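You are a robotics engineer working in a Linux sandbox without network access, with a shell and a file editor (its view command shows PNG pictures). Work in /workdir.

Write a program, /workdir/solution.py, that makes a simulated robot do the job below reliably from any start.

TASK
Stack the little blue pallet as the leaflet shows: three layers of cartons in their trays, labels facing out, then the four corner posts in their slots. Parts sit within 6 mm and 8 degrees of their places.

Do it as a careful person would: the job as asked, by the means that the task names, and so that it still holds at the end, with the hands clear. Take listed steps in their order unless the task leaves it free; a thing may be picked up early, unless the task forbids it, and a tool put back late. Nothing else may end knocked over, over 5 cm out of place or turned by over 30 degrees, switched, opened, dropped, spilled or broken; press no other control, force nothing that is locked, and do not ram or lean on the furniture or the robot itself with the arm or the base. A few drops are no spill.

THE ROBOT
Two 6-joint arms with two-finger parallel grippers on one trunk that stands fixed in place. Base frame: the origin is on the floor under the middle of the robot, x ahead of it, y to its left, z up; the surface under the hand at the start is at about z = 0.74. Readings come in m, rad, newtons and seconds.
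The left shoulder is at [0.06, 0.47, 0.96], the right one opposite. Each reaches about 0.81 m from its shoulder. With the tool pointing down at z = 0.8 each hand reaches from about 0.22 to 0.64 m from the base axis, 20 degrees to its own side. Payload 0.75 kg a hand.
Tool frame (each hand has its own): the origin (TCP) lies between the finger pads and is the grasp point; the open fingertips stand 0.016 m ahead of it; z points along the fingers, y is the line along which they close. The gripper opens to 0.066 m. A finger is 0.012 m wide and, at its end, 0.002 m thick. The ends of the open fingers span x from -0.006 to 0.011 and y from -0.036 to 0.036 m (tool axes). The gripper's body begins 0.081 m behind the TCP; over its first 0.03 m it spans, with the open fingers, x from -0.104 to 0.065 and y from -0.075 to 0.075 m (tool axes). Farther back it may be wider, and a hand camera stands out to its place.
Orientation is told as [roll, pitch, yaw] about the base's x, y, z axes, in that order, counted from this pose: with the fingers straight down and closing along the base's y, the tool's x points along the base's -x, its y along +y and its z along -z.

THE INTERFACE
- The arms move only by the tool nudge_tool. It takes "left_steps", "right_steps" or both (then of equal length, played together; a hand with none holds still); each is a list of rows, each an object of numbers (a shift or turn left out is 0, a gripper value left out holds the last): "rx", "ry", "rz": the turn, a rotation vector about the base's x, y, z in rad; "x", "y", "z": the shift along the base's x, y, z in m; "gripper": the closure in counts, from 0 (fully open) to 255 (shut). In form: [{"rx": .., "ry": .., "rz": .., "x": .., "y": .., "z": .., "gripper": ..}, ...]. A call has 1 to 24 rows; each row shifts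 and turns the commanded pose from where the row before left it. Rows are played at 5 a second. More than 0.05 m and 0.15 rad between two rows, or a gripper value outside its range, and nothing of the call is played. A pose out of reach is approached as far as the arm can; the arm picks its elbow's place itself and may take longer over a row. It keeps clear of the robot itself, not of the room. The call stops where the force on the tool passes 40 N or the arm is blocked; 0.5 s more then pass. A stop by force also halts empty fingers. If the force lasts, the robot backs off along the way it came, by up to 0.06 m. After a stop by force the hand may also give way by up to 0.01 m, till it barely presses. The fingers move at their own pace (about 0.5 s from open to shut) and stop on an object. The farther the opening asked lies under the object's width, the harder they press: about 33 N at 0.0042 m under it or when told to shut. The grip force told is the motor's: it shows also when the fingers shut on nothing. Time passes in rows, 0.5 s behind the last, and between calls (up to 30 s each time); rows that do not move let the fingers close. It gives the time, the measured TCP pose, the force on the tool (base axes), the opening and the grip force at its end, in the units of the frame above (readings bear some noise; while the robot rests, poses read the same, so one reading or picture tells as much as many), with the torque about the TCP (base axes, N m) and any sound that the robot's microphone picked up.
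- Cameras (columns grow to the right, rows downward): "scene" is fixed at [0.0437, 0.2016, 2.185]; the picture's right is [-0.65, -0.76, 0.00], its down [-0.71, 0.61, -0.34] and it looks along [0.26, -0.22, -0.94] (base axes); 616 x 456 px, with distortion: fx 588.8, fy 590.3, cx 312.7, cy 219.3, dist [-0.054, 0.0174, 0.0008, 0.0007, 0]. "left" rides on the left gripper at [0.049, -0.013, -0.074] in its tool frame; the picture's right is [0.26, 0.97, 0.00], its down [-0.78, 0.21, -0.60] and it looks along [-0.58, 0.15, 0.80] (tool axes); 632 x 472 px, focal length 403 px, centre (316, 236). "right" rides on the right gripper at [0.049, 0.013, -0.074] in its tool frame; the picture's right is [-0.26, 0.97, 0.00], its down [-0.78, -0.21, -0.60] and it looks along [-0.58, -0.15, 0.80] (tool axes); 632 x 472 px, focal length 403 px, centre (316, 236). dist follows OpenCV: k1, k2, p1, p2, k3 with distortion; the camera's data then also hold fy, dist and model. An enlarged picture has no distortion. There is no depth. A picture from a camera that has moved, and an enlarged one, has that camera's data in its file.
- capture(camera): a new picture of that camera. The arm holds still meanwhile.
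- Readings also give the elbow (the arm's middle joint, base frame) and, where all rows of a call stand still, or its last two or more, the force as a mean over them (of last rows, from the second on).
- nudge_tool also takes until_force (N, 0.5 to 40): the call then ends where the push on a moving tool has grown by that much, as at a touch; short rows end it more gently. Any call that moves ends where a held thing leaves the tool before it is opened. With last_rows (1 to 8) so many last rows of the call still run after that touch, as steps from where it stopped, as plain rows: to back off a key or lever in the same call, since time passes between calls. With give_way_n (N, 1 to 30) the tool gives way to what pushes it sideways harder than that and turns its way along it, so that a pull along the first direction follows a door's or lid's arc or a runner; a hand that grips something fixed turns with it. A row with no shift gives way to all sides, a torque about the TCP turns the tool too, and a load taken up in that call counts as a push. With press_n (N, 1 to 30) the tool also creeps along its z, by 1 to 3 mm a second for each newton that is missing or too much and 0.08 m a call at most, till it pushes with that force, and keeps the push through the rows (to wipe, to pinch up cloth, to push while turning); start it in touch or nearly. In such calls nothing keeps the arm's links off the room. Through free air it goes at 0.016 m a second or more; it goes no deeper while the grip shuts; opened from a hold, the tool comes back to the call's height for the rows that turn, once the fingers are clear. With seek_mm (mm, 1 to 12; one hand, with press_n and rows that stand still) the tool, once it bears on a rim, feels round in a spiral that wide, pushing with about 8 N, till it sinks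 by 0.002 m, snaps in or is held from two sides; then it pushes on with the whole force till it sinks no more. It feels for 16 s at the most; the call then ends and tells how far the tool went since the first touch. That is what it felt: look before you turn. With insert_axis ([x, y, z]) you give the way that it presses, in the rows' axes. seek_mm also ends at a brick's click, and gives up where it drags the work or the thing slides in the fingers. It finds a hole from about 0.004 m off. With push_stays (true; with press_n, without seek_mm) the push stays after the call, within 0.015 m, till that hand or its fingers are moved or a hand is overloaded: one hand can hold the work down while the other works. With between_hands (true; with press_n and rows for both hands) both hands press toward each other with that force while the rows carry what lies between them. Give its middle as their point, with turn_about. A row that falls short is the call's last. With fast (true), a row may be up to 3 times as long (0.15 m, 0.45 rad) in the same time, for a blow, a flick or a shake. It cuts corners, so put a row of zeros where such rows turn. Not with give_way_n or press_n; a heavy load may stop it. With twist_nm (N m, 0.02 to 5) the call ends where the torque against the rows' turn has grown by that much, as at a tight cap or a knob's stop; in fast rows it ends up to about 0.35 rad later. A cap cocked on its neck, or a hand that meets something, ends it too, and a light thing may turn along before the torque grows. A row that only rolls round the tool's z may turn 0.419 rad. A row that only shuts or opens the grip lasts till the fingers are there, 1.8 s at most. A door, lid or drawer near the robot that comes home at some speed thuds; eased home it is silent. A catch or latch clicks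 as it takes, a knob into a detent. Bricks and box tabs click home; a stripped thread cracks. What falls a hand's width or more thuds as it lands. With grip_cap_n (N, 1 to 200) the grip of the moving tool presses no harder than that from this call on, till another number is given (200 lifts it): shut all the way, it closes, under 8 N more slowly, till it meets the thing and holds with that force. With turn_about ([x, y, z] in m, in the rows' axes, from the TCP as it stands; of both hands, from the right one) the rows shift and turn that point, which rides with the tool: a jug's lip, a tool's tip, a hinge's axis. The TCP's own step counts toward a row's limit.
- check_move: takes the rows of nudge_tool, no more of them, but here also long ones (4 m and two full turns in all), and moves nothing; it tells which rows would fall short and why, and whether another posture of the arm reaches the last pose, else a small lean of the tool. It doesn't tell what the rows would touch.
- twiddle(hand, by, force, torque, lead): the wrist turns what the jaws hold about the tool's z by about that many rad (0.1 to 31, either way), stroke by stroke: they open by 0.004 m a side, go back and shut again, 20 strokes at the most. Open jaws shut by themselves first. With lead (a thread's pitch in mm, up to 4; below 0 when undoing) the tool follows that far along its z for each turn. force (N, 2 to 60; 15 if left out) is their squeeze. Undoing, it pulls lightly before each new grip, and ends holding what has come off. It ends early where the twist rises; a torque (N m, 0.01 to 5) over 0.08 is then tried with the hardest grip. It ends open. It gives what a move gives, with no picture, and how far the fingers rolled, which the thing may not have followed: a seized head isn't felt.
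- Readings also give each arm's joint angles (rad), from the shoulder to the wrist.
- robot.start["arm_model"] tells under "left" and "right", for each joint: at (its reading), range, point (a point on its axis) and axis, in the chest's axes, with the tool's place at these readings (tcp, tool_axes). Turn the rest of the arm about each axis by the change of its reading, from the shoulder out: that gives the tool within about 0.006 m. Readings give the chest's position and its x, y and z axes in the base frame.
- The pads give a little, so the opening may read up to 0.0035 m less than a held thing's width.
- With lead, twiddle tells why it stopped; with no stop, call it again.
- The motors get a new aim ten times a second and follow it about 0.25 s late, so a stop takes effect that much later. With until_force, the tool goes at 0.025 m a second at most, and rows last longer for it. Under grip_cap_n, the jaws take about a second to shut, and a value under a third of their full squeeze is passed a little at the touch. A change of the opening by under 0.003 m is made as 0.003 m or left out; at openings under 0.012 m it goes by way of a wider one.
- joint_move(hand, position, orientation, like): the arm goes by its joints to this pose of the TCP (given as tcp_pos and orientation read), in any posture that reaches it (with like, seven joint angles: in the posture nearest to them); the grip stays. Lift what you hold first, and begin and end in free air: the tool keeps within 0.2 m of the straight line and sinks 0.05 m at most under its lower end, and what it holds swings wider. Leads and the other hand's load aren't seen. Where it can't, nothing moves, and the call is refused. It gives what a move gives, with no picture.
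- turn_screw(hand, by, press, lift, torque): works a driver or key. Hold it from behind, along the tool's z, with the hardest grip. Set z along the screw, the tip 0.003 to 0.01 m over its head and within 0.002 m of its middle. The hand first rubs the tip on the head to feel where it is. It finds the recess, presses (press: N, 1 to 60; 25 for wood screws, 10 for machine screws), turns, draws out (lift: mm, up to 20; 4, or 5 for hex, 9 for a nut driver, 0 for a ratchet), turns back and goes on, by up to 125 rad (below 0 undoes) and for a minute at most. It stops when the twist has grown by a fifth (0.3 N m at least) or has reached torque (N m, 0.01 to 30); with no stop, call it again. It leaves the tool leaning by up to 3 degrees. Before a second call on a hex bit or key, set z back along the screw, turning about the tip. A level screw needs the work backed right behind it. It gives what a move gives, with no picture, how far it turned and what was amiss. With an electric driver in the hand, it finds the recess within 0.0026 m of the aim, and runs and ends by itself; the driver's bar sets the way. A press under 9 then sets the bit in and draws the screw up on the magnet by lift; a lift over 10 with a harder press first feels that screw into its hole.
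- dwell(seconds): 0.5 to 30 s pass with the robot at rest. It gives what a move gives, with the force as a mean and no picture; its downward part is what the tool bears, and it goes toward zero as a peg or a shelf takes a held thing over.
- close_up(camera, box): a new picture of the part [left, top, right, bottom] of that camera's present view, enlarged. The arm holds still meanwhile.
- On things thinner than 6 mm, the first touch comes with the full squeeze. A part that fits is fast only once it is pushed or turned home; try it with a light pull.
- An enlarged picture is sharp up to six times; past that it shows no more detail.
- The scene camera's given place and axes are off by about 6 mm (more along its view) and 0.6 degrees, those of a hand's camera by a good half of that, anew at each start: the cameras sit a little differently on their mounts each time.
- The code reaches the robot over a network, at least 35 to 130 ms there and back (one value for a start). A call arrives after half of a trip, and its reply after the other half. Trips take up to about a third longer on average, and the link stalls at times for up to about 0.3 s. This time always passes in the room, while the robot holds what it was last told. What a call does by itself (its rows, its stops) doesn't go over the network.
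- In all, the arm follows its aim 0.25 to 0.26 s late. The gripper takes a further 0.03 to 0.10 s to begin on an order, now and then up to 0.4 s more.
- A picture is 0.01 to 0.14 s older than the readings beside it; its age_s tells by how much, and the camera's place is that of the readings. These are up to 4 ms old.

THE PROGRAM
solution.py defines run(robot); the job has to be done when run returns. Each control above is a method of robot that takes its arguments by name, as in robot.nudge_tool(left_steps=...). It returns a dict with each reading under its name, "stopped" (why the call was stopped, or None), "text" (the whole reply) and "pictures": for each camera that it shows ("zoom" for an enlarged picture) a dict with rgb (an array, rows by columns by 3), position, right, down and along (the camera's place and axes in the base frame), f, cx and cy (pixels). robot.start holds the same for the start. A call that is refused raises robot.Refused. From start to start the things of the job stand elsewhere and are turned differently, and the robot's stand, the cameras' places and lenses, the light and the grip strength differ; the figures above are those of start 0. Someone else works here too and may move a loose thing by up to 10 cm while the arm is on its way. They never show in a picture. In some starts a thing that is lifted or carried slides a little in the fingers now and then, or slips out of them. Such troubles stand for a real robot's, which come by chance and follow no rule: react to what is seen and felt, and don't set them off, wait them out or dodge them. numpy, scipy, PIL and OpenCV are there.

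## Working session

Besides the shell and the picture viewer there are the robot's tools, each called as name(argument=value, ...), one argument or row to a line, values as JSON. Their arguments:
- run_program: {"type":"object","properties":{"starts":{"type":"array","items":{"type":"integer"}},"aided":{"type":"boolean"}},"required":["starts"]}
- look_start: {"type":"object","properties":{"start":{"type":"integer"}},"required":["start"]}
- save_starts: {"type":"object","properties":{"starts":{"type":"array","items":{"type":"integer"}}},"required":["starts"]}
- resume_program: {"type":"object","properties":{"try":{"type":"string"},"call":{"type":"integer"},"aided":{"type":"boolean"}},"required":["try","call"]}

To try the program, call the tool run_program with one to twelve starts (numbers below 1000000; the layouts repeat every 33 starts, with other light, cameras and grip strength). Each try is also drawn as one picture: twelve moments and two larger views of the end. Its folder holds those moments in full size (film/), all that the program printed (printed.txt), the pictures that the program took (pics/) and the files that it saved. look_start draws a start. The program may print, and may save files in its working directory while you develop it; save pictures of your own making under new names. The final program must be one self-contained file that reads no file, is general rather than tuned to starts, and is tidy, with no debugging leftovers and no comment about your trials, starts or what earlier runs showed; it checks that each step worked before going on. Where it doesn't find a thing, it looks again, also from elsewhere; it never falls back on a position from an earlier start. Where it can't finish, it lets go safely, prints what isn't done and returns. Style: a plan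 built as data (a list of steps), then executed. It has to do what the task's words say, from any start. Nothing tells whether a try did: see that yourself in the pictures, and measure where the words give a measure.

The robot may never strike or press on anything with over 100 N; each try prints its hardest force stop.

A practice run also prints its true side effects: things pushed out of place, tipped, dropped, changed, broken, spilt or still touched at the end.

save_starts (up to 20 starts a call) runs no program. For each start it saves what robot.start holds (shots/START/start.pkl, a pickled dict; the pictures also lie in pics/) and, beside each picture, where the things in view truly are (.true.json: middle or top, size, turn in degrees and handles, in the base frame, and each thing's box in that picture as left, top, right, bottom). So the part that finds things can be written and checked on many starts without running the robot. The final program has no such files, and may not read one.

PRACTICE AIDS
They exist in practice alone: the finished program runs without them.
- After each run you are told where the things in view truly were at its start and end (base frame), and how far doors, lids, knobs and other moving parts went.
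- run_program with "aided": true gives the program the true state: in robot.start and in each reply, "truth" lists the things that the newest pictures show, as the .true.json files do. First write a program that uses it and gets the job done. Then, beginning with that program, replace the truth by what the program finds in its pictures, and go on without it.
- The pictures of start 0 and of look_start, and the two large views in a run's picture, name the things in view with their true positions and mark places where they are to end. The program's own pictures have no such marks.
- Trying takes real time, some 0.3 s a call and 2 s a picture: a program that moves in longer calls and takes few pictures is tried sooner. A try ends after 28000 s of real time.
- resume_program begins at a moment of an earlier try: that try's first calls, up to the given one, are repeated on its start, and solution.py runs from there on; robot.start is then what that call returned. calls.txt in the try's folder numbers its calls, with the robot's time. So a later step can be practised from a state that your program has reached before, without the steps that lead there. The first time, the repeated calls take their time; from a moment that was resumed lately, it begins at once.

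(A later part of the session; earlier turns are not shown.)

```bash
cd /workdir && cat src/05_arm.py src/06_cell.py
```

```text
# ---------------------------------------------------------------- moving a soft arm

SAG = np.array([[0, -0.2, -0.5, 0, -0.1, 0], [0, -0.11, 0, 0, 0, 0]]) * DEG
FRICTION = np.array([[0.13, 0.35, 0.42, 0.13, 0.12, 0.14], [0, 0.06, 0, 0, 0, 0]]) * DEG
ROW_SHIFT, ROW_TURN, CALL_ROWS = 0.049, 0.148, 24
BRISK, CAREFUL, GENTLE = 0.044, 0.018, 0.007
PARKED = np.array([-0.68, -0.27, 1.81, 0, 1.61, 0])
DRAWN_IN = np.array([0.7, -1.0, 2.4, 0, 1.4, 0])
RISES = np.array([[0, -1, 0, 0, 0.8, 0], [0, -1, 0, 0, 0, 0], [0, -1, 0.8, 0, 0.2, 0]])


class Arm(Node):
    """An arm: its node holds the offsets between the joints' readings and their true angles.

    Its parent is the true place of the shoulder; the camera's mount and what it holds are its children.
    """

    def __init__(self, belief, robot, hand):
        self.robot, self.hand, self.offsets = robot, hand, np.zeros(6)
        shoulder = Node(belief, None, SHOULDERS[hand], doubt(5, 3, 0.35, 0.2))
        super().__init__(belief, shoulder, None, np.full(6, 2.2 * DEG))
        self.mount = Node(belief, self, camera_mount(hand), doubt(4, 4, 0.4, 0.4))
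        self.camera = Node(belief, self.mount, shift(), doubt(0.15, 0.15, 0.03, 0.03))
        self.read(robot.start)
        self.aim, self.adrift = tool_pose(hand, self.reading), True
        self.extra_lag = np.zeros((2, 6))
        self.held, self.mat_tint = None, None

    def joints(self):
        return self.reading + self.offsets

    def frames(self, joints):
        return link_frames(self.hand, joints, self.parent.local)

    def pose(self):
        return self.frames(self.joints())[-1]

    def own_twists(self):
        return np.array([adjoint(frame)[:, 3 + axis] * (HANDS[self.hand] if axis == Z else 1)
                         for frame, (axis, _) in zip(self.frames(self.joints()), JOINTS)]).T

    def correct(self, step):
        self.offsets = self.offsets + step

    def solve(self, tools, reach=REACH):
        """True joint angles for tool poses, and which of the poses can be reached."""
        joints, span = solve_joints(self.hand, SHOULDERS[self.hand] @ inverse(self.parent.local) @ tools)
        return joints, (span < reach) & ((joints > JOINT_LOW) & (joints < JOINT_HIGH)).all(-1)

    def reach(self, tool):
        joints, reached = self.solve(tool, FULL_STRETCH)
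        if not reached:
            raise Setback(f"a pose is out of the {self.hand} arm's reach")
        return joints

    def balls(self, joints, opening, load=None):
        """Centres and radii of balls that cover the arm and a load, given as points in the tool frame."""
        frames = self.frames(joints)
        points = np.vstack([*finger_points(opening)] + ([] if load is None else [load]))
        hand = np.vstack([np.c_[points, np.zeros(len(points))], hand_balls(self.hand)])
        link = grid((0,), (0,), np.linspace(0, 0.3, 7))
        centres = [carry(frames[-1], hand[:, :3]), carry(frames[1], link), carry(frames[2], link)]
        return np.concatenate(centres, -2), np.r_[hand[:, 3], np.full(2 * len(link), 0.042)]

    def load(self):
        return None if self.held is None else carry(self.held.local, OUTLINES[self.held.kind])

    def read(self, reply):
        rotation = Rotation.from_euler("xyz", reply[self.hand + "_orientation"]).as_matrix()
        self.reading = solve_joints(self.hand, compose(rotation, reply[self.hand + "_tcp_pos"]) @ DOWN)[0]
        self.opening = reply[self.hand + "_finger_gap"]

    def lag(self, reading, direction):
        """How far the motors' aim must lead the joints, for directions of travel from -1 to 1."""
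        frames, shoulder = link_frames(self.hand, reading), SHOULDERS[self.hand]
        torque = 8 * apart(frames[2], shoulder) + 12 * apart(frames[3], shoulder)
        terms = np.stack([np.ones_like(torque), torque], -1)
        learned = (self.extra_lag[0] * (1 - direction) + self.extra_lag[1] * (1 + direction)) / 2
        return terms @ SAG + terms @ FRICTION * direction + learned

    def play(self, aims, opening=None):
        rows = []
        for aim in aims:
            move = aim[:3, 3] - self.aim[:3, 3]
            spin = Rotation.from_matrix(aim[:3, :3] @ self.aim[:3, :3].T).as_rotvec()
            parts = int(max(norm(move) / ROW_SHIFT, norm(spin) / ROW_TURN)) + 1
            values = np.round(np.r_[move, spin] / parts, 9).tolist()
            rows += [dict(zip(("x", "y", "z", "rx", "ry", "rz"), values)) for _ in range(parts)]
            self.aim = aim
        if opening is not None:
            rows = rows or [{}]
            rows[0]["gripper"] = 255 if opening == 0 else float(np.clip((66.2 - opening / MM) / 0.26, 0, 255))
        calls = -(-len(rows) // CALL_ROWS)
        for part in np.array_split(np.array(rows), calls):
            reply = self.robot.nudge_tool(**{self.hand + "_steps": list(part)})
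            self.read(reply)
            if reply["stopped"]:
                self.aim = tool_pose(self.hand, self.reading)
                raise Setback(f"the {self.hand} arm was stopped: {reply['stopped']}")

    def grip(self, opening):
        self.play([], opening)

    def follow(self, waypoints, pace=BRISK, opening=None, free=True):
        """Goes through true joint angles, leading each joint by its lag, and relaxes at the end."""
        corners = np.vstack([self.reading, np.reshape(waypoints, (-1, 6)) - self.offsets])
        fine = np.vstack([np.linspace(a, b, 8, endpoint=False) for a, b in zip(corners, corners[1:])] + [corners[-1]])
        tools = tool_pose(self.hand, fine)
        turns = Rotation.from_matrix(tools[1:, :3, :3] @ tools[:-1, :3, :3].transpose(0, 2, 1)).magnitude()
        effort = np.maximum(norm(np.diff(tools[:, :3, 3], axis=0), axis=1), turns * ROW_SHIFT / ROW_TURN) / pace
        progress = np.r_[0, np.cumsum(effort + 1e-9)]
        speeds = [0.6] + [1] * int(np.ceil(progress[-1] - 1.3)) + [0.5, 0.2] if progress[-1] > 0.5 else [1]
        marks = np.cumsum(speeds) / np.sum(speeds) * progress[-1]
        path = np.array([np.interp(marks, progress, joint) for joint in fine.T]).T
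        directions = [np.zeros(6)]
        for move in np.diff(np.vstack([self.reading, path]), axis=0):
            directions.append(np.clip(directions[-1] + move / (0.08 * DEG), -1, 1))
        last = directions[-1]
        path, directions = np.vstack([path, path[-1], path[-1]]), np.array(directions[1:] + [last, 0 * last])
        self.play(tool_pose(self.hand, path + self.lag(path, directions)), opening)
        if free and not self.adrift:
            short = np.clip(path[-1] - self.reading, -0.7 * DEG, 0.7 * DEG)
            self.extra_lag = np.clip(self.extra_lag + 0.3 * short * [last < -0.99, last > 0.99], -2 * DEG, 2 * DEG)

    def anchor(self):
        """In free air, makes the commanded pose known again."""
        reading = self.reading + self.lag(self.reading, 0)
        self.aim = tool_pose(self.hand, reading)
        angles = Rotation.from_matrix((self.aim @ DOWN)[:3, :3]).as_euler("xyz")
        try:
            self.read(self.robot.joint_move(hand=self.hand, position=self.aim[:3, 3].tolist(),
                                            orientation=angles.tolist(), like=np.insert(reading, 2, 0).tolist()))
            self.adrift = False
        except self.robot.Refused:
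            self.aim = tool_pose(self.hand, self.reading)

    def glide(self, tools, pace=CAREFUL, opening=None, free=True):
        """Goes in straight lines through tool poses."""
        corners = [self.pose(), *np.reshape(tools, (-1, 4, 4))]
        for tool in corners[1:]:
            self.reach(tool)
        line = np.concatenate([between(a, b, 3) for a, b in zip(corners, corners[1:])])
        self.follow(self.solve(line)[0], pace, opening, free)

    def rise(self, height):
        """Goes straight up or, at full stretch, up about the shoulder."""
        joints, reached = self.solve(shift(z=height) @ self.pose(), FULL_STRETCH)
        self.follow(joints if reached else self.joints() + RISES[0] * height / 0.5, CAREFUL)

    def miss(self, tool, points):
        return norm(carry(self.pose(), points) - carry(tool, points), axis=1).max()

    def settle(self, tool, tolerance, points=FINGERTIP[None], tries=4):
        """Corrects the pose until points of the tool frame are within a tolerance of their places."""
        for _ in range(tries):
            if self.miss(tool, points) < tolerance:
                break
            self.glide(tool)
        return self.miss(tool, points)

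    def photograph(self, box=None):
        if box is None:
            picture = self.robot.capture(camera=self.hand)["pictures"][self.hand]
        else:
            picture = self.robot.close_up(camera=self.hand, box=box)["pictures"]["zoom"]
        rotation = (camera_pose(picture) @ inverse(camera_mount(self.hand)))[:3, :3]
        self.reading = solve_joints(self.hand, compose(rotation, tool_pose(self.hand, self.reading)[:3, 3]))[0]
        self.loosen(np.full(6, 0.02 * DEG))
        self.camera.attach(self.mount, shift(), doubt(0.15, 0.15, 0.03, 0.03))
        view = View(picture, self.camera)
        for finger in finger_points(self.opening):
            view.hide_hull(carry(self.pose(), finger), 10)
        self.mat_tint = view.mat_tint() if self.mat_tint is None else self.mat_tint
        view.classify(self.mat_tint)
        return view


# ---------------------------------------------------------------- the cell: what is where, and how to get there

ON_TABLE = doubt(2, 0.3, 0.15, 2)
ANYWHERE = doubt(60, 0.3, 0.15, 20)
DISTURBED = doubt(4, 0.3, 0.3, 4)
LABEL_SURE = 1.0


def post_seat(corner, inset, floor):
    return turn(Z, corner * QUARTER) @ shift(inset * MM, inset * MM, floor * MM)


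def around(body, radius=0.14):
    return [(middle - radius, middle + radius) for middle in body.centre()[:2]]


class Cell:
    """The arms, the cameras and the parts, with the means to look at them and travel among them."""

    def __init__(self, robot):
        self.robot, self.belief = robot, Belief()
        self.arms = {hand: Arm(self.belief, robot, hand) for hand in HANDS}
        self.scene_picture, self.mat_tint = robot.start["pictures"]["scene"], None
        self.overhead = Node(self.belief, None, camera_pose(self.scene_picture), doubt(7, 14, 0.7, 0.7))
        self.bodies = [Body(self.belief, kind, None, shift(), ANYWHERE)
                       for kind, count in INVENTORY.items() for _ in range(count)]
        for body in self.bodies:
            body.lost = True
        self.pallet, self.leaflet, self.rack = self.bodies[:3]
        self.bodies += [Body(self.belief, "post", self.rack, post_seat(corner, 41, RACK_FLOOR), doubt(1.2, 0.5, 1, 4))
                        for corner in range(4)]

    def present(self, without=()):
        return [body for body in self.bodies if body not in without and not any(b.lost for b in body.column())]

    def missing(self):
        return [body for body in self.bodies if body.lost]

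    def load(self):
        """What is on the pallet, from the top down."""
        load = [body for body in self.present([self.pallet]) if self.pallet in body.column()]
        return sorted(load, key=lambda body: -body.pose()[Z, 3])

    def top_layer(self):
        """The uppermost tray and its cartons."""
        trays = [body for body in self.load() if body.kind == "tray"][:1]
        return trays + [body for body in self.load() if body.parent in trays]

    def lose(self, body):
        body.attach(None, flattened(body.pose()), ANYWHERE)
        body.lost = True

    def scene(self, without=()):
        return [(body.shape, body.pose()) for body in self.present(without)]

    def obstacles(self, without=(), extra=()):
        return Obstacles(self.scene([*without, *(arm.held for arm in self.arms.values())]) + list(extra))

    # Seeing

    def match(self, view, body, guess=None, max_reach=60):
        spread = self.belief.spread(view.camera, body) + np.diag(doubt(0.2, 0.2, 0.15, 0.15) ** 2)
        return view.match(body.shape, body.pose(), spread, self.scene([body]), guess, max_reach)

    def accept(self, view, body, match):
        seen = inverse(view.camera.pose()) @ match.pose
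        if match.surprise > 30:
            body.loosen(np.abs(twist_of(inverse(body.pose()) @ match.pose)) * [1, 1, 0.3, 0.3, 0.3, 1])
        temper = inverse(np.eye(6) + match.information @ np.diag(doubt(0.12, 0.15, 0.12, 0.08) ** 2))
        self.belief.update(view.camera, body, seen, temper @ match.information, temper @ match.pull)
        body.misses = 0

    def measure(self, view, body, guess=None, max_reach=60):
        """Corrects the estimate by one body; False if it is plainly not there, None if that can't be told."""
        match = self.match(view, body, guess, max_reach)
        if convincing(match, 0 if isinstance(body.parent, Arm) else 0.2):
            self.accept(view, body, match)
            return True
        return False if match is not None and match.length > 0.1 and match.share < 0.45 else None

    def guesses(self, view, kind, area, ignored=(), least=0.68):
        """Rough poses of things of a kind on the table that no known body accounts for."""
        others = [other for other in self.present(ignored) if other.parent is None]
        return [guess for guess in view.detect(kind, area, least)
                if all(apart(guess, other.pose()) > 0.042 + 0.03 * (other.kind not in CARTONS) for other in others)]

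    def confirm(self, view, body):
        """Measures a body that matters now, allowing for a poorly known camera or a small push."""
        if self.measure(view, body, max_reach=90):
            return True
        if body.parent is None:
            guesses = self.guesses(view, body.kind, around(body, 0.07), [body], 0.5)
            if guesses and self.measure(view, body, body.nearest_twin(guesses[0])):
                return True
        for depth, part in enumerate(body.column()):
            part.loosen(DISTURBED * 0.6 ** depth)
        return bool(self.measure(view, body, max_reach=90))

    def review(self, view):
        """Measures what shows of the pallet and its load, allowing for a push; returns the parts found."""
        found = []
        for body in filter(view.frames, [self.pallet, *self.load()]):
            outcome = self.measure(view, body, max_reach=50)
            if outcome or outcome is False and self.confirm(view, body):
                found.append(body)
        return found

    def study(self, view, done=()):
        """Measures everything else that the picture shows, and reads the labels in it."""
        eye, measured = view.camera.pose()[:3, 3], list(done)
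        for body in sorted(self.present(done), key=lambda b: (b is not self.pallet, norm(b.centre() - eye))):
            if view.frames(body) and not isinstance(body.parent, Arm):
                outcome = self.measure(view, body, max_reach=16)
                measured += [body] * bool(outcome)
                body.misses += outcome is False
                body.lost = body.misses > 1 and body.parent is None and body.kind in ("tray", *CARTONS)
        for body in measured:
            if body.kind in CARTONS:
                body.label += view.label_evidence(body.pose(), self.scene())
        self.discover(view)

    def discover(self, view):
        """Looks for whatever is lost."""
        for kind in INVENTORY:
            lost = [body for body in self.missing() if body.kind == kind]
            for guess in self.guesses(view, kind, MAT) if lost else []:
                body = min(lost, key=lambda b: apart(b.pose(), guess), default=None)
                if body is not None and self.adopt(view, body, guess):
                    lost.remove(body)

    def adopt(self, view, body, guess):
        """Tries a rough pose for a lost body and keeps it if the edges agree."""
        last, best = body.pose(), None
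        quarters = (0, 1) if body is self.pallet and not any(b.parent is body for b in self.bodies) else (0,)
        guesses = [body.nearest_twin(guess) @ turn(Z, k * QUARTER) for k in quarters]
        body.lost = False
        for guess in guesses:
            body.attach(None, guess, ANYWHERE)
            match = self.match(view, body, guess, 90)
            if convincing(match) and match.share > 0.62 and (best is None or match.share > best.share):
                best = match
        body.attach(None, last if best is None else flattened(best.pose), ANYWHERE)
        if best is None:
            body.lost = True
        else:
            self.accept(view, body, best)
            body.label = view.label_evidence(body.pose(), self.scene()) if body.kind in CARTONS else 0.0
        return not body.lost

    def overhead_view(self, area):
        whole = View(self.scene_picture, self.overhead)
        pixels = whole.project(grid(*area, (TABLE, TABLE + 0.1)))[0]
        box = np.r_[np.clip(pixels.min(0), 0, whole.size - 40), np.clip(pixels.max(0), 40, whole.size)]
        view = View(self.robot.close_up(camera="scene", box=box.astype(int).tolist())["pictures"]["zoom"], self.overhead)
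        for arm in self.arms.values():
            centres, radii = arm.balls(arm.joints(), arm.opening)
            view.hide_balls(centres, radii + 0.018)
        self.mat_tint = view.mat_tint() if self.mat_tint is None else self.mat_tint
        view.classify(self.mat_tint)
        return view

    def look(self, arm, body=None):
        """Takes a picture with a hand's camera; tells whether a body is where it was thought to be."""
        view = arm.photograph()
        found = body is not None and self.confirm(view, body)
        self.study(view, [body] * found)
        return found

    # Travelling

    def clearance(self, arm, joints, obstacles):
        return obstacles.clearance(*arm.balls(joints, arm.opening, arm.load()))

    def route(self, arm, goal):
        """The lowest way, straight in the joints but for a rise at either end, that keeps clear of everything."""
        obstacles, start = self.obstacles(), arm.joints()
        wanted = min(0.025, 0.8 * self.clearance(arm, np.array([start, goal]), obstacles).min())
        ends = []
        for end in (start, goal):
            ends.append([(0, end, 1.0)])
            for lift, (k, rise) in itertools.product((0.1, 0.2, 0.35, 0.55), enumerate(RISES)):
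                via = np.clip(end + lift * rise, JOINT_LOW, JOINT_HIGH)
                room = self.clearance(arm, np.linspace(end, via, 7), obstacles).min()
                ends[-1] += [(lift + 0.15 * k, via, room - wanted)] * int(room > wanted)
        best = -np.inf, None
        for first, last in sorted(itertools.product(*ends), key=lambda pair: pair[0][0] + pair[1][0])[:120]:
            room = self.clearance(arm, np.linspace(first[1], last[1], 30), obstacles)
            margin = min(room.min() - wanted, room[4:-4].min() - min(0.025, 2 * wanted))
            best = max(best, (margin, [first[1], last[1], goal]), key=lambda pair: pair[0])
            if margin >= 0:
                break
        if best[0] + wanted < min(0.002, wanted - 0.002):
            raise Setback(f"the {arm.hand} arm finds no clear way")
        return best[1]

    def travel(self, arm, goal, opening=None):
        for other in self.arms.values():
            if other is not arm:
                self.park(other)
        self.drive(arm, goal, opening)

    def drive(self, arm, goal, opening=None):
        arm.follow(self.route(arm, goal), BRISK, opening)
        if arm.adrift and arm.held is None and arm.pose()[Z, 3] > 0.97:
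            arm.anchor()

    def park(self, arm, posture=PARKED):
        if np.abs(arm.joints() - posture).max() > 0.15:
            self.drive(arm, posture)

    def viewpoint(self, arm, point, distance, sides=None):
        """Joint angles from which a point shows between the fingers, if possible from one of some directions."""
        sight = np.array([-0.4, -0.11 * HANDS[arm.hand], 0.91])
        tools = np.array([fingers_at((0, 0, 0), *angles) for angles in
                          grid(np.arange(0, 360, 20), (-40, -20, 0, 20, 40), (-25, 0, 25)) * DEG])
        lines = tools[:, :3, :3] @ sight
        tools[:, :3, 3] = point - distance * lines - tools[:, :3, :3] @ arm.mount.local[:3, 3]
        joints, reached = arm.solve(tools)
        astray = np.arccos(np.clip((-lines @ np.transpose([(0, 0, 1)] if sides is None else sides)).max(1), -1, 1))
        cost = astray + 0.2 * np.abs(joints - arm.joints()).max(1) + 0.3 * np.arccos(np.clip(-tools[:, 2, 2], -1, 1))
        obstacles, scene = self.obstacles(), self.scene([arm.held])
        for k in [k for k in np.argsort(cost) if reached[k]]:
            free = cast(point - distance * lines[k], lines[k][None], scene)[0][0] > distance - 0.045
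            if free and self.clearance(arm, joints[k], obstacles) > 0.035:
                return joints[k]
        return None

    def face(self, arm, point, distance, sides=None):
        """Brings a hand's camera to look at a point; tells whether there was a way."""
        for stretch in (1, 1.3, 1.7, 2.2):
            joints = self.viewpoint(arm, point, distance * stretch, sides)
            if joints is not None:
                self.travel(arm, joints, None if arm.held else WIDE_OPEN)
                return True
        return False

    def inspect(self, arm, body, distance=0.24, sides=None):
        return self.face(arm, body.centre(), distance, sides) and self.look(arm, body)

    def nearer_arm(self, body):
        return self.arms["left" if body.centre()[Y] > 0 else "right"]

    # Taking stock

    def glance(self):
        self.study(self.overhead_view(((0.22, 1.0), (-0.66, 0.66))))

    def survey_from_above(self):
        for posture in (PARKED, DRAWN_IN):
            for arm in self.arms.values():
                self.park(arm, posture)
            self.glance()
            for middle in (0, -0.38, 0.38):
                self.study(self.overhead_view(((0.24, 0.84), (middle - 0.3, middle + 0.3))))
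            if not self.missing():
                break

    def sweep(self):
        """Looks over the whole mat with the hands' cameras for as long as something is lost."""
        for distance, y, x in grid((0.4, 0.28), (-0.08, -0.3, -0.52, 0.1, 0.3, 0.5), (0.38, 0.62)):
            arm = self.arms["left" if y > 0 else "right"]
            if self.missing() and self.face(arm, np.array([x, y, TABLE]), distance):
                self.look(arm)

    def search(self):
        """Looks for what is lost: near its last place, then from above, then all over."""
        for body in self.missing():
            arm = self.nearer_arm(body)
            if body.lost and self.face(arm, np.r_[body.centre()[:2], TABLE + 0.02], 0.33):
                self.look(arm)
        if self.missing():
            self.survey_from_above()
            self.sweep()
        for body in self.bodies:
            body.searched = body.lost

    def calibrate(self, arm):
        """Learns an arm's errors from several views of the pallet and of the larger things on its side."""
        marks = [body for body in self.present() if body.kind in ("pallet", "tray", "rack")
                 and (body is self.pallet or self.nearer_arm(body) is arm)]
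        marks.sort(key=lambda body: body is self.rack)
        if not any(self.inspect(arm, body, 0.38) for body in marks):
            return False
        for k, body in enumerate(marks + marks[:1]):
            bearing = (2.2 * k + 1.6) * HANDS[arm.hand]
            self.inspect(arm, body, 0.28, [(0.5 * np.cos(bearing), 0.5 * np.sin(bearing), 0.87)])
        return True

    def survey_stack(self, arm):
        """Looks at the stack aslant until the pallet and the top layer have been seen; the rest of them is lost."""
        unseen = {self.pallet, *self.top_layer()}
        middle = np.mean([body.centre() for body in unseen], 0)
        toward = SHOULDERS[arm.hand][:3, 3] - middle
        bearing = np.arctan2(toward[Y], toward[X])
        bearing -= wrap(bearing - heading(self.pallet.pose()) - QUARTER / 2, QUARTER)
        for turned, slant in ((0, 0.6), (1, 0.55), (-1, 0.55), (0, 0.2)):
            side = turn(Z, bearing + turned * QUARTER) @ turn(Y, slant)
            if unseen and self.face(arm, middle, 0.27, [side[:3, Z]]):
                view = arm.photograph()
                found = self.review(view)
                self.study(view, found)
                unseen -= set(found)
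        for body in unseen:
            self.lose(body)

    def read_label(self, carton):
        for distance, up in ((0.22, 0.7), (0.3, 0.8), (0.2, 0.55)):
            if abs(carton.label) >= LABEL_SURE or carton.lost:
                break
            across = np.sqrt(1 - up ** 2) * carton.pose()[:3, Y]
            self.inspect(self.nearer_arm(carton), carton, distance, [across + [0, 0, up], -across + [0, 0, up]])
        return abs(carton.label) >= LABEL_SURE
```

```bash
cd /workdir && cat src/07_planner.py src/08_skills.py
```

```text
# ---------------------------------------------------------------- choosing hand, grasp and place

Grasp = namedtuple("Grasp", "tool square opening cost rough")
Handling = namedtuple("Handling", "grasps width hover")
Move = namedtuple("Move", "cost arm body grasp target")
STAND_OFF = shift(z=-0.055)


def carton_grasps():
    """Across the width. Rough ones are not square to the faces and only serve to fetch a far carton."""
    grasps = []
    for yaw, along, tilt in grid((0, 180), (0, -8, 8, -16, 16, -25, 25), (0, -12, 12, -24, 24, -36, 36, -50, 50)):
        point, cost = np.array([along, 0, 19 + abs(tilt) / 25]) * MM, abs(along) / 25 + (tilt / 24) ** 2
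        square = fingers_at(point, yaw * DEG, tilt * DEG)
        grasps.append(Grasp(square, square, 57 * MM, cost, False))
        if tilt in (0, 24, 36, 50) and abs(along) in (0, 25):
            for twist, skew in grid((0, -14, 14, -26, 26), (0, -12, 12, -22, 22))[1:]:
                tool = fingers_at(point, (yaw + twist) * DEG, tilt * DEG, skew * DEG)
                grasps.append(Grasp(tool, square, WIDE_OPEN, cost + 4 + (twist / 14) ** 2 + (skew / 10) ** 2, True))
    return grasps


def tray_grasps():
    grasps = []
    for side, yaw, along, tilt in grid(range(4), (0, 180), (0, -25, 25, -48, 48), (0, -12, 12, -24, 24, -36, 36, -48, 48)):
        point = np.array([along, 69.25, 5.5 + abs(tilt) / 18]) * MM
        tool = turn(Z, side * QUARTER) @ fingers_at(point, yaw * DEG, tilt * DEG)
        grasps.append(Grasp(tool, tool, 20 * MM, abs(along) / 30 + (tilt / 24) ** 2, False))
    return grasps


def post_grasps():
    """By the top of either leg. With the rough ones the camera cannot see the foot."""
    grasps, other_leg, other_finger = [], np.eye(4)[[1, 0, 2, 3]], np.diag([1, -1, 1, 1])
    for blind, tilt in grid((0, 1), (0, 6, 12, 18, 24, 32, 40, 48)):
        point = np.array([-13.5 - 2.5 * blind, -1.5, POST_LENGTH - 12]) * MM
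        first = fingers_at(point, 0, tilt * DEG) if blind else fingers_at(point, np.pi, -tilt * DEG)
        for tool in (first, other_leg @ first @ other_finger):
            grasps.append(Grasp(tool, tool, 15 * MM, ((tilt - 11) / 10) ** 2, bool(blind or tilt > 24)))
    return grasps


HANDLING = {"tray": Handling(tray_grasps(), 2.5 * MM, 40 * MM), "post": Handling(post_grasps(), 3 * MM, 33 * MM),
            **dict.fromkeys(CARTONS, Handling(carton_grasps(), 44 * MM, 52 * MM))}
TOWER = Shape(4)
TOWER.box((-77, -77, 0), (77, 77, SLOT_FLOOR + POST_LENGTH), "wood")


def present_grasp(body):
    tool = inverse(body.local)
    return HANDLING[body.kind].grasps[0]._replace(tool=tool, square=tool)


class Planner:
    """Finds moves: a hand and a grasp that suit both where a part is and where it is to go."""

    def __init__(self, cell):
        self.cell, self.builder = cell, cell.arms["right"]
        self.way = []

    def costs(self, arm, body, pose, grasps, extra=(), slack=0.0):
        """How awkward each grasp is with the body at a pose: infinite if out of reach or obstructed."""
        tools = pose @ np.array([grasp.tool for grasp in grasps])
        lifted = shift(z=HANDLING[body.kind].hover * np.array([[0], [0.3], [1]])) @ tools
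        joints, reached = arm.solve(np.concatenate([lifted, [tools @ STAND_OFF]]), REACH + slack)
        costs = np.full(len(grasps), np.inf)
        own, others = Obstacles([(body.shape, pose)]), self.cell.obstacles([body], extra)
        for opening in {grasp.opening for grasp in grasps}:
            chosen = np.nonzero(reached.all(0) & [grasp.opening == opening for grasp in grasps])[0]
            if len(chosen):
                centres, radii = arm.balls(joints[:, chosen], opening)
                bulky = radii + 0.006 * (radii > 0)
                room = others.clearance(centres, bulky, 0.02).min(0)
                fits = (room > 1.5 * MM - slack / 2) & (own.clearance(centres, bulky, 0.005).min(0) > 1 * MM)
                stretch = np.clip(1 - joints[:, chosen, 2].min(0) / 0.8, 0, 1)
                costs[chosen] = np.where(fits, 2 * np.exp(-np.maximum(room, 0) / 0.004) + 2 * stretch, np.inf)
        return costs

    def allows(self, arm, body, pose, grasp):
        """Whether a grasp that was chosen before is still just about possible."""
        return np.isfinite(self.costs(arm, body, pose, [grasp], slack=0.005)[0])

    def pick_ups(self, arm, body, rough, extra=()):
        """The grasps by which an arm can take a body where it is, with their costs, best first."""
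        grasps = [grasp for grasp in HANDLING[body.kind].grasps if rough or not grasp.rough]
        costs = self.costs(arm, body, body.pose(), grasps, extra) + [grasp.cost for grasp in grasps]
        return [(costs[k], grasps[k]) for k in np.argsort(costs) if np.isfinite(costs[k])]

    def best_move(self, arm, body, pick_ups, targets, extra=()):
        moves = []
        for target in targets if pick_ups else []:
            costs = self.costs(arm, body, target, [grasp for _, grasp in pick_ups], extra)
            costs += [cost for cost, _ in pick_ups]
            moves.append(Move(costs.min(), arm, body, pick_ups[costs.argmin()][1], target))
        return cheapest(moves)

    def direct(self, body, targets):
        """The best move straight to one of some equivalent poses, or None."""
        return cheapest([self.best_move(arm, body, self.pick_ups(arm, body, False), targets)
                         for arm in self.cell.arms.values()])

    def reserved(self):
        """What the pallet will sweep on its way to the working place, and the stack that will stand there."""
        return [(SHAPES["pallet"], pose) for pose in self.way] + [(TOWER, (self.way or [self.cell.pallet.pose()])[-1])]

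    def free_spots(self, body):
        """Poses on the table with room round them, those that the building arm reaches well coming first."""
        yaws = np.arange(0, 360, 30) * DEG
        spots = upright(*grid(np.arange(0.305, 0.68, 0.025), np.arange(-0.58, 0.56, 0.025), yaws).T)
        outline = OUTLINES[body.kind]
        points = carry(spots, outline[outline[:, Z] == 0] + [0, 0, 0.01])
        room = Obstacles(self.cell.scene([body]) + self.reserved(), table=False).clearance(points, limit=0.04)
        beyond = np.abs(apart(spots, SHOULDERS[self.builder.hand]) - 0.43) - 0.12
        cost = 25 * np.maximum(beyond, 0) + 2 * apart(spots, body.pose()) + 40 * (0.04 - room)
        usable = (room > 0.018) & (points[..., X].min(1) > MAT[X][0] + 0.008) & (apart(spots, body.pose()) > 0.02)
        return spots[usable], cost[usable]

    def stop_over(self, body, targets=(), holder=None):
        """The best move to a free spot from which the body can be taken on, or None."""
        spots, costs = self.free_spots(body)
        arms = self.cell.arms.values() if holder is None else [holder]
        plain = [grasp for grasp in HANDLING[body.kind].grasps if grasp.cost < 1.4 and not grasp.rough]
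        moves = []
        for arm in arms:
            if holder is None:
                pick_ups = self.pick_ups(arm, body, True)[:6]
            else:
                pick_ups = [(0, present_grasp(body))]
            if not pick_ups:
                continue
            pick_ups = [(cost, grasp._replace(tool=grasp.square), grasp) for cost, grasp in pick_ups]
            tools = spots[:, None] @ np.array([square.tool for _, square, _ in pick_ups])
            reached = arm.solve(shift(z=HANDLING[body.kind].hover) @ tools, REACH - 0.004)[1].any(1)
            found = 0
            for k in [k for k in np.argsort(costs) if reached[k]][:150]:
                there = self.costs(arm, body, spots[k], [square for _, square, _ in pick_ups])
                there += [cost for cost, _, _ in pick_ups]
                if np.isfinite(there.min()):
                    onward = self.onward_cost(body, spots[k], plain, targets)
                    moves.append(Move(there.min() + costs[k] + onward, arm, body, pick_ups[there.argmin()][2], spots[k]))
                    found += 1 if onward < 10 else 0.15
                if found >= 6:
                    break
        return cheapest(moves)

    def onward_cost(self, body, spot, grasps, targets):
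        """How hard it will be to take a body on from a spot, even beside the finished stack."""
        tower = self.reserved()[-1:]
        costs = self.costs(self.builder, body, spot, grasps, tower) + [grasp.cost for grasp in grasps]
        if len(targets) and np.isfinite(costs.min()):
            costs = costs + np.min([self.costs(self.builder, body, target, grasps) for target in targets], 0)
        if np.isfinite(costs.min()):
            return min(costs.min(), 9)
        return 10 + min(self.costs(self.cell.arms["left"], body, spot, grasps, tower).min(), 10)

    def blockers(self, way):
        """The loose things that the pallet would come near on a way, or None if a fixture is among them."""
        swept = Obstacles([(SHAPES["pallet"], pose) for pose in way], table=False)
        goal = Obstacles([(SHAPES["pallet"], way[-1])], table=False)
        near = []
        for body in self.cell.present([self.cell.pallet]):
            points = carry(body.pose(), OUTLINES[body.kind]) * [1, 1, 0] + [0, 0, TABLE + 0.01]
            if body in (self.cell.rack, self.cell.leaflet):
                if swept.clearance(points) < 0.015 or goal.clearance(points, limit=0.1) < 0.08:
                    return None
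            elif body.parent is None and (swept.clearance(points) < 0.008 or goal.clearance(points) < 0.018):
                near.append(body)
        return near

    def choose_way(self):
        """Picks a working place well within the building arm's reach, and the way there."""
        start, shoulder, options = self.cell.pallet.pose(), SHOULDERS[self.builder.hand], []
        x0, y0, yaw = start[X, 3], start[Y, 3], heading(start)
        for x, y in grid(np.arange(0.37, 0.54, 0.02), np.arange(-0.3, -0.08, 0.02)):
            goal = upright(x, y, yaw)
            radius = apart(goal, shoulder)
            for via in (goal, upright(x, y0, yaw), upright(x0, y, yaw)) if 0.43 < radius < 0.5 else ():
                way = [*between(start, via, 4), *between(via, goal, 4)]
                near = self.blockers(way)
                if near is not None:
                    length = apart(start, via) + apart(via, goal)
                    options.append((len(near) + sum(body.kind == "tray" for body in near) + 6 * length
                                    + 30 * max(0, radius - 0.475) + 0.5 * (via is not goal), way))
        if not options:
            raise GiveUp("there is no room for the pallet within reach")
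        self.way = min(options, key=lambda option: option[0])[1]


def cheapest(moves):
    return min((move for move in moves if move is not None and np.isfinite(move.cost)),
               key=lambda move: move.cost, default=None)


def first_move(moves):
    move = next((move for move in moves if move is not None), None)
    if move is None:
        raise Setback("no hand can take the part")
    return move


# ---------------------------------------------------------------- handling the parts

IN_HAND = np.r_[np.array([0.8, 0.5, 0.8]) * MM, np.array([0.8, 1.2, 0.8]) * DEG]
SLIDE = np.r_[np.array([3, 0.5, 3]) * MM, np.array([1, 4, 1]) * DEG]
SET_DOWN = {"post": doubt(1.2, 1.5, 1.2, 2), **dict.fromkeys(("tray", *CARTONS), doubt(1.5, 0.3, 0.25, 1.5))}
POKES = np.array([(0, 0)] * 3 + [radius * np.array([np.cos(2.4 * k), np.sin(2.4 * k)])
                                 for k, radius in enumerate(np.linspace(0.7, 2, 13))]) * MM


def raised(frame, height):
    return shift(z=height) @ frame


def foot(body):
    """The lower corners of a body, in its own frame."""
    corners = body.shape.corners()
    return corners[corners[:, Z] == 0]


def pinch(body):
    """The frame of the fingertips, in that of the body between them."""
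    return inverse(body.local) @ shift(*FINGERTIP)


def grips(arm, body):
    return arm.opening > max(HANDLING[body.kind].width - 5 * MM, 0.6 * MM)


class Handler:
    """Picks parts up and puts them down, looking before and after."""

    def __init__(self, cell, planner):
        self.cell, self.planner = cell, planner

    def pick(self, arm, body, grasp):
        cell, handling, planned = self.cell, HANDLING[body.kind], body.pose()
        ready = arm.reach(planned @ grasp.tool @ STAND_OFF)
        cell.travel(arm, ready, grasp.opening)
        if not cell.look(arm, body):
            self.find(arm, body)
            cell.travel(arm, ready, grasp.opening)
        if apart(body.pose(), planned) > 0.02 or not self.planner.allows(arm, body, body.pose(), grasp):
            raise Setback(f"the {body.kind} has to be taken in another way")
        tool = body.pose() @ grasp.tool
        arm.glide([tool @ shift(z=-0.03), tool])
        if arm.settle(tool, 1.5 * MM, tries=3) > 4 * MM:
            raise Setback(f"the fingers do not get round the {body.kind}")
        arm.grip(0)
        if not grips(arm, body) or arm.opening > handling.width + (18 if grasp.square is not grasp.tool else 2) * MM:
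            raise Setback(f"the fingers did not close on the {body.kind}")
        local = inverse(arm.pose()) @ body.pose()
        if arm.opening < handling.width + 1 * MM:
            local = displace(twist_of(local @ grasp.tool) * [1, 0, 1, 0, 1, 0]) @ inverse(grasp.square)
        if body in cell.load():
            self.jostle()
        body.attach(arm, local, np.zeros(6))
        body.loosen(IN_HAND, pinch(body))
        arm.held = body
        arm.glide(raised(arm.pose(), handling.hover))

    def find(self, arm, body):
        """Looks from farther off for a part that does not show under the hand."""
        if not self.cell.inspect(arm, body):
            self.cell.lose(body)
            raise Setback(f"the {body.kind} is not where it should be")

    def check_load(self, arm):
        """Measures how the load sits in the fingers, and what else shows. Returns the parts found."""
        cell, body, view = self.cell, arm.held, arm.photograph()
        if not grips(arm, body):
            raise Setback(f"the {body.kind} has slipped out of the fingers")
        found = []
        for slide in (0.15, 1, 2.5)[:1 if body.kind == "tray" else 3]:
            if not found:
                body.loosen(SLIDE * slide, pinch(body))
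                found += [body] * bool(cell.measure(view, body, max_reach=130))
        found += cell.review(view)
        cell.study(view, found)
        return found

    def holding(self, arm, target):
        """The tool pose that puts the load at a target."""
        return target @ inverse(arm.held.local)

    def bring(self, arm, target, tolerance, tries=4):
        """Moves the load until its foot is within a tolerance of a pose."""
        arm.settle(self.holding(arm, target), tolerance, carry(arm.held.local, foot(arm.held)), tries)

    def offsets(self, arm, target):
        return carry(arm.held.pose(), foot(arm.held)) - carry(target, foot(arm.held))

    def sink(self, arm, target, press=0.0):
        """Moves the load gently down to a pose, or a little past it; tells how high above the pose it stays."""
        arm.glide(self.holding(arm, raised(target, -press)), GENTLE, free=False)
        return self.offsets(arm, target)[:, Z].mean()

    def lower(self, arm, target, tolerances=()):
        """Brings the load all but to rest, anew for each tolerance that it misses; tells how high it stays."""
        for tolerance in (*tolerances, np.inf):
            for press in (0, 2 * MM, 4 * MM):
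                height = self.sink(arm, target, press)
                if height < 1.5 * MM:
                    break
            if height > 1.5 * MM or norm(self.offsets(arm, target)[:, :2], axis=1).max() < tolerance:
                return height
            arm.glide(raised(arm.pose(), 0.003), GENTLE)

    def release(self, arm, support, target):
        """Opens the fingers, draws back and looks at the part."""
        body, pose = arm.held, arm.held.pose()
        resting = target if body.kind == "post" and support else upright(*pose[:2, 3], heading(pose), target[Z, 3])
        if body.kind == "tray" and support:
            resting = support.nearest_twin(resting)
        arm.grip(HANDLING[body.kind].grasps[0].opening)
        arm.held = None
        body.attach(support, resting if support is None else inverse(support.pose()) @ resting, SET_DOWN[body.kind])
        arm.glide(arm.pose() @ STAND_OFF)
        if not self.cell.look(arm, body):
            self.find(arm, body)

    def set_down(self, arm, spot):
        body = arm.held
        self.cell.travel(arm, arm.reach(self.holding(arm, raised(spot, HANDLING[body.kind].hover))))
        self.check_load(arm)
        self.bring(arm, raised(spot, 0.008), 3 * MM, 2)
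        if self.lower(arm, spot) > 0.009:
            raise Setback(f"something is under the {body.kind}")
        self.release(arm, None, spot)

    def let_go(self, arm):
        """The last resort: lowers the load until it meets something, and opens the fingers."""
        for _ in range(40):
            if self.sink(arm, raised(arm.held.pose(), -0.008)) > 0.005:
                break
        arm.grip(min(arm.opening + 0.014, WIDE_OPEN))
        self.cell.lose(arm.held)
        arm.held = None
        arm.glide(arm.pose() @ STAND_OFF)

    def jostle(self, force=1.0):
        """Allows for the pallet and its top layer having been nudged."""
        self.cell.pallet.loosen(force * doubt(0.3, 0, 0, 0.15))
        for body in self.cell.top_layer():
            body.loosen(force * doubt(0.5, 0.05, 0.05, 0.4))

    def approach(self, arm, target):
        """Carries the load to above the stack, so that the stack shows beside it, and checks both."""
        body, tool = arm.held, self.holding(arm, target)
        side = np.sign(0.01 * HANDS[arm.hand] - body.local[Y, 3])
        across = (self.cell.pallet.pose() - tool @ shift(y=0.03 * side))[:2, 3]
        poses = np.array([shift(*share * across, height) @ tool for share, height in grid((1, 0.7, 0.3, 0), (0.1, 0.07))])
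        joints, reached = arm.solve(poses)
        found = []
        for goal in joints[reached][::3]:
            self.cell.travel(arm, goal)
            found = self.check_load(arm)
            if any(part is not body for part in found):
                break
        else:
            if reached.any():
                raise Setback("the stack does not show where it should be")
        if not self.planner.allows(arm, body, target, present_grasp(body)):
            raise Setback(f"the {body.kind} has slid too far in the fingers")

    def stack_tray(self, arm, support, seat):
        def goal(height):
            return self.cell.pallet.pose() @ raised(seat, height)

        self.approach(arm, goal(0))
        self.cell.travel(arm, arm.reach(self.holding(arm, goal(0.04))))
        arm.glide(self.holding(arm, goal(0.008)))
        self.check_load(arm)
        height = self.lower(arm, goal(0), np.array([0.7, 0.8, 0.9, 1.1, 1.4]) * MM)
        self.jostle()
        if height > 0.007:
            raise Setback("the tray does not go down")
        self.release(arm, support, goal(0))

    def stack_carton(self, arm, tray, seat):
        """Comes down outside the neighbours, moves in to pass the tray's rim, and sets the carton down."""
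        carton, local = arm.held, raised(seat, -tray.seat()[Z, 3])

        def goal(height, outward=0.0):
            return tray.pose() @ shift(*outward * np.sign(seat[:2, 3]), height) @ local

        self.approach(arm, goal(0))
        self.cell.travel(arm, arm.reach(self.holding(arm, goal(0.052, 0.006))))
        arm.glide([self.holding(arm, goal(height, 0.006)) for height in (0.045, 0.021)])
        for inward in (1.2 * MM, 2.8 * MM, 4.5 * MM):
            if carton not in self.check_load(arm):
                raise Setback("the carton does not sit in the fingers as it should")
            self.bring(arm, goal(0.018, -inward), 1.5 * MM, 3)
            if self.sink(arm, goal(0.005, -inward)) < 3.5 * MM and self.lower(arm, goal(0), [2 * MM]) < 4 * MM:
                self.jostle()
                return self.release(arm, tray, goal(0))
            arm.glide(raised(arm.pose(), 0.012))
            self.jostle(4)
        raise Setback("the carton does not go down")

    def insert_post(self, arm, pallet, seat):
        """Lines the foot up with its slot by eye and pokes, in a widening ring, until it goes in."""
        post = arm.held

        def goal(height, aside=(0.0, 0.0)):
            return pallet.pose() @ seat @ shift(*aside, (DECK - SLOT_FLOOR) * MM + height)

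        self.cell.travel(arm, arm.reach(self.holding(arm, goal(0.011, (0.012, 0.012)))))
        found = self.check_load(arm)
        if post not in found or len(found) < 2 or not self.planner.allows(arm, post, goal(-0.022), present_grasp(post)):
            raise Setback("the post cannot be lined up with its slot")
        for aside in POKES:
            for _ in range(3):
                self.bring(arm, goal(0.004, aside), 0.6 * MM, 2)
                self.check_load(arm)
                if norm(self.offsets(arm, goal(0, aside)).mean(0)[:2]) < 0.8 * MM:
                    break
            if self.sink(arm, goal(0, aside), 0.005) < -0.002 and self.sink(arm, goal(0, aside), 0.013) < -0.008:
                break
            arm.glide(raised(arm.pose(), 0.004 - min(self.offsets(arm, goal(0))[:, Z].mean(), 0)), GENTLE)
            self.jostle()
            self.check_load(arm)
        else:
            raise Setback("the post does not find its slot")
        self.sink(arm, pallet.pose() @ seat, 0.002)
        self.jostle()
        self.release(arm, pallet, pallet.pose() @ seat)

    def drag_pallet(self, goal):
        """Presses the fingertips lightly on the empty deck and draws it along."""
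        cell, pallet, best = self.cell, self.cell.pallet, None
        start = pallet.pose()
        travel, obstacles = goal[:3, 3] - start[:3, 3], cell.obstacles([pallet])
        travel *= 1 + 0.006 / norm(travel)
        for arm, (ahead, tilt, turned) in itertools.product(
                cell.arms.values(), grid((0, 0.02, 0.04, 0.06), np.arange(0, 51, 10) * DEG, (0, -0.4, 0.4))):
            point = start[:3, 3] + ahead * travel / norm(travel) + [0, 0, DECK * MM + 0.005 * np.sin(tilt)]
            outward = point - SHOULDERS[arm.hand][:3, 3]
            tool = fingers_at(point, np.arctan2(outward[Y], outward[X]) + turned, tilt)
            tools = shift(*np.outer(travel, np.linspace(0, 1, 5))) @ tool
            joints, reached = arm.solve(np.concatenate([tools, raised(tools, 0.04)]), REACH - 0.004)
            cost = tilt + abs(turned) + 5 * abs(ahead - 0.02) + (arm is not self.planner.builder)
            if reached.all() and (best is None or cost < best[0]) and cell.clearance(arm, joints, obstacles).min() > 0.008:
                best = cost, arm, tools
        if best is None:
            raise Setback("no hand can draw the pallet along")
        _, arm, tools = best
        cell.travel(arm, arm.reach(raised(tools[0], 0.04)), 0.05)
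        if not cell.look(arm, pallet) or apart(pallet.pose(), start) > 0.012:
            raise Setback("the pallet is not where it was")
        arm.glide([raised(tools[0], 0.004), raised(tools[0], -0.009)], free=False)
        arm.glide(raised(tools, -0.009), 0.012, free=False)
        pallet.attach(None, flattened(shift(*(arm.pose() - tools[0])[:3, 3]) @ start), doubt(10, 0.3, 0.15, 8))
        arm.glide(raised(arm.pose(), 0.04))
        if not cell.inspect(arm, pallet, 0.28):
            pallet.lost = True
            raise Setback("the pallet did not follow the hand")
```

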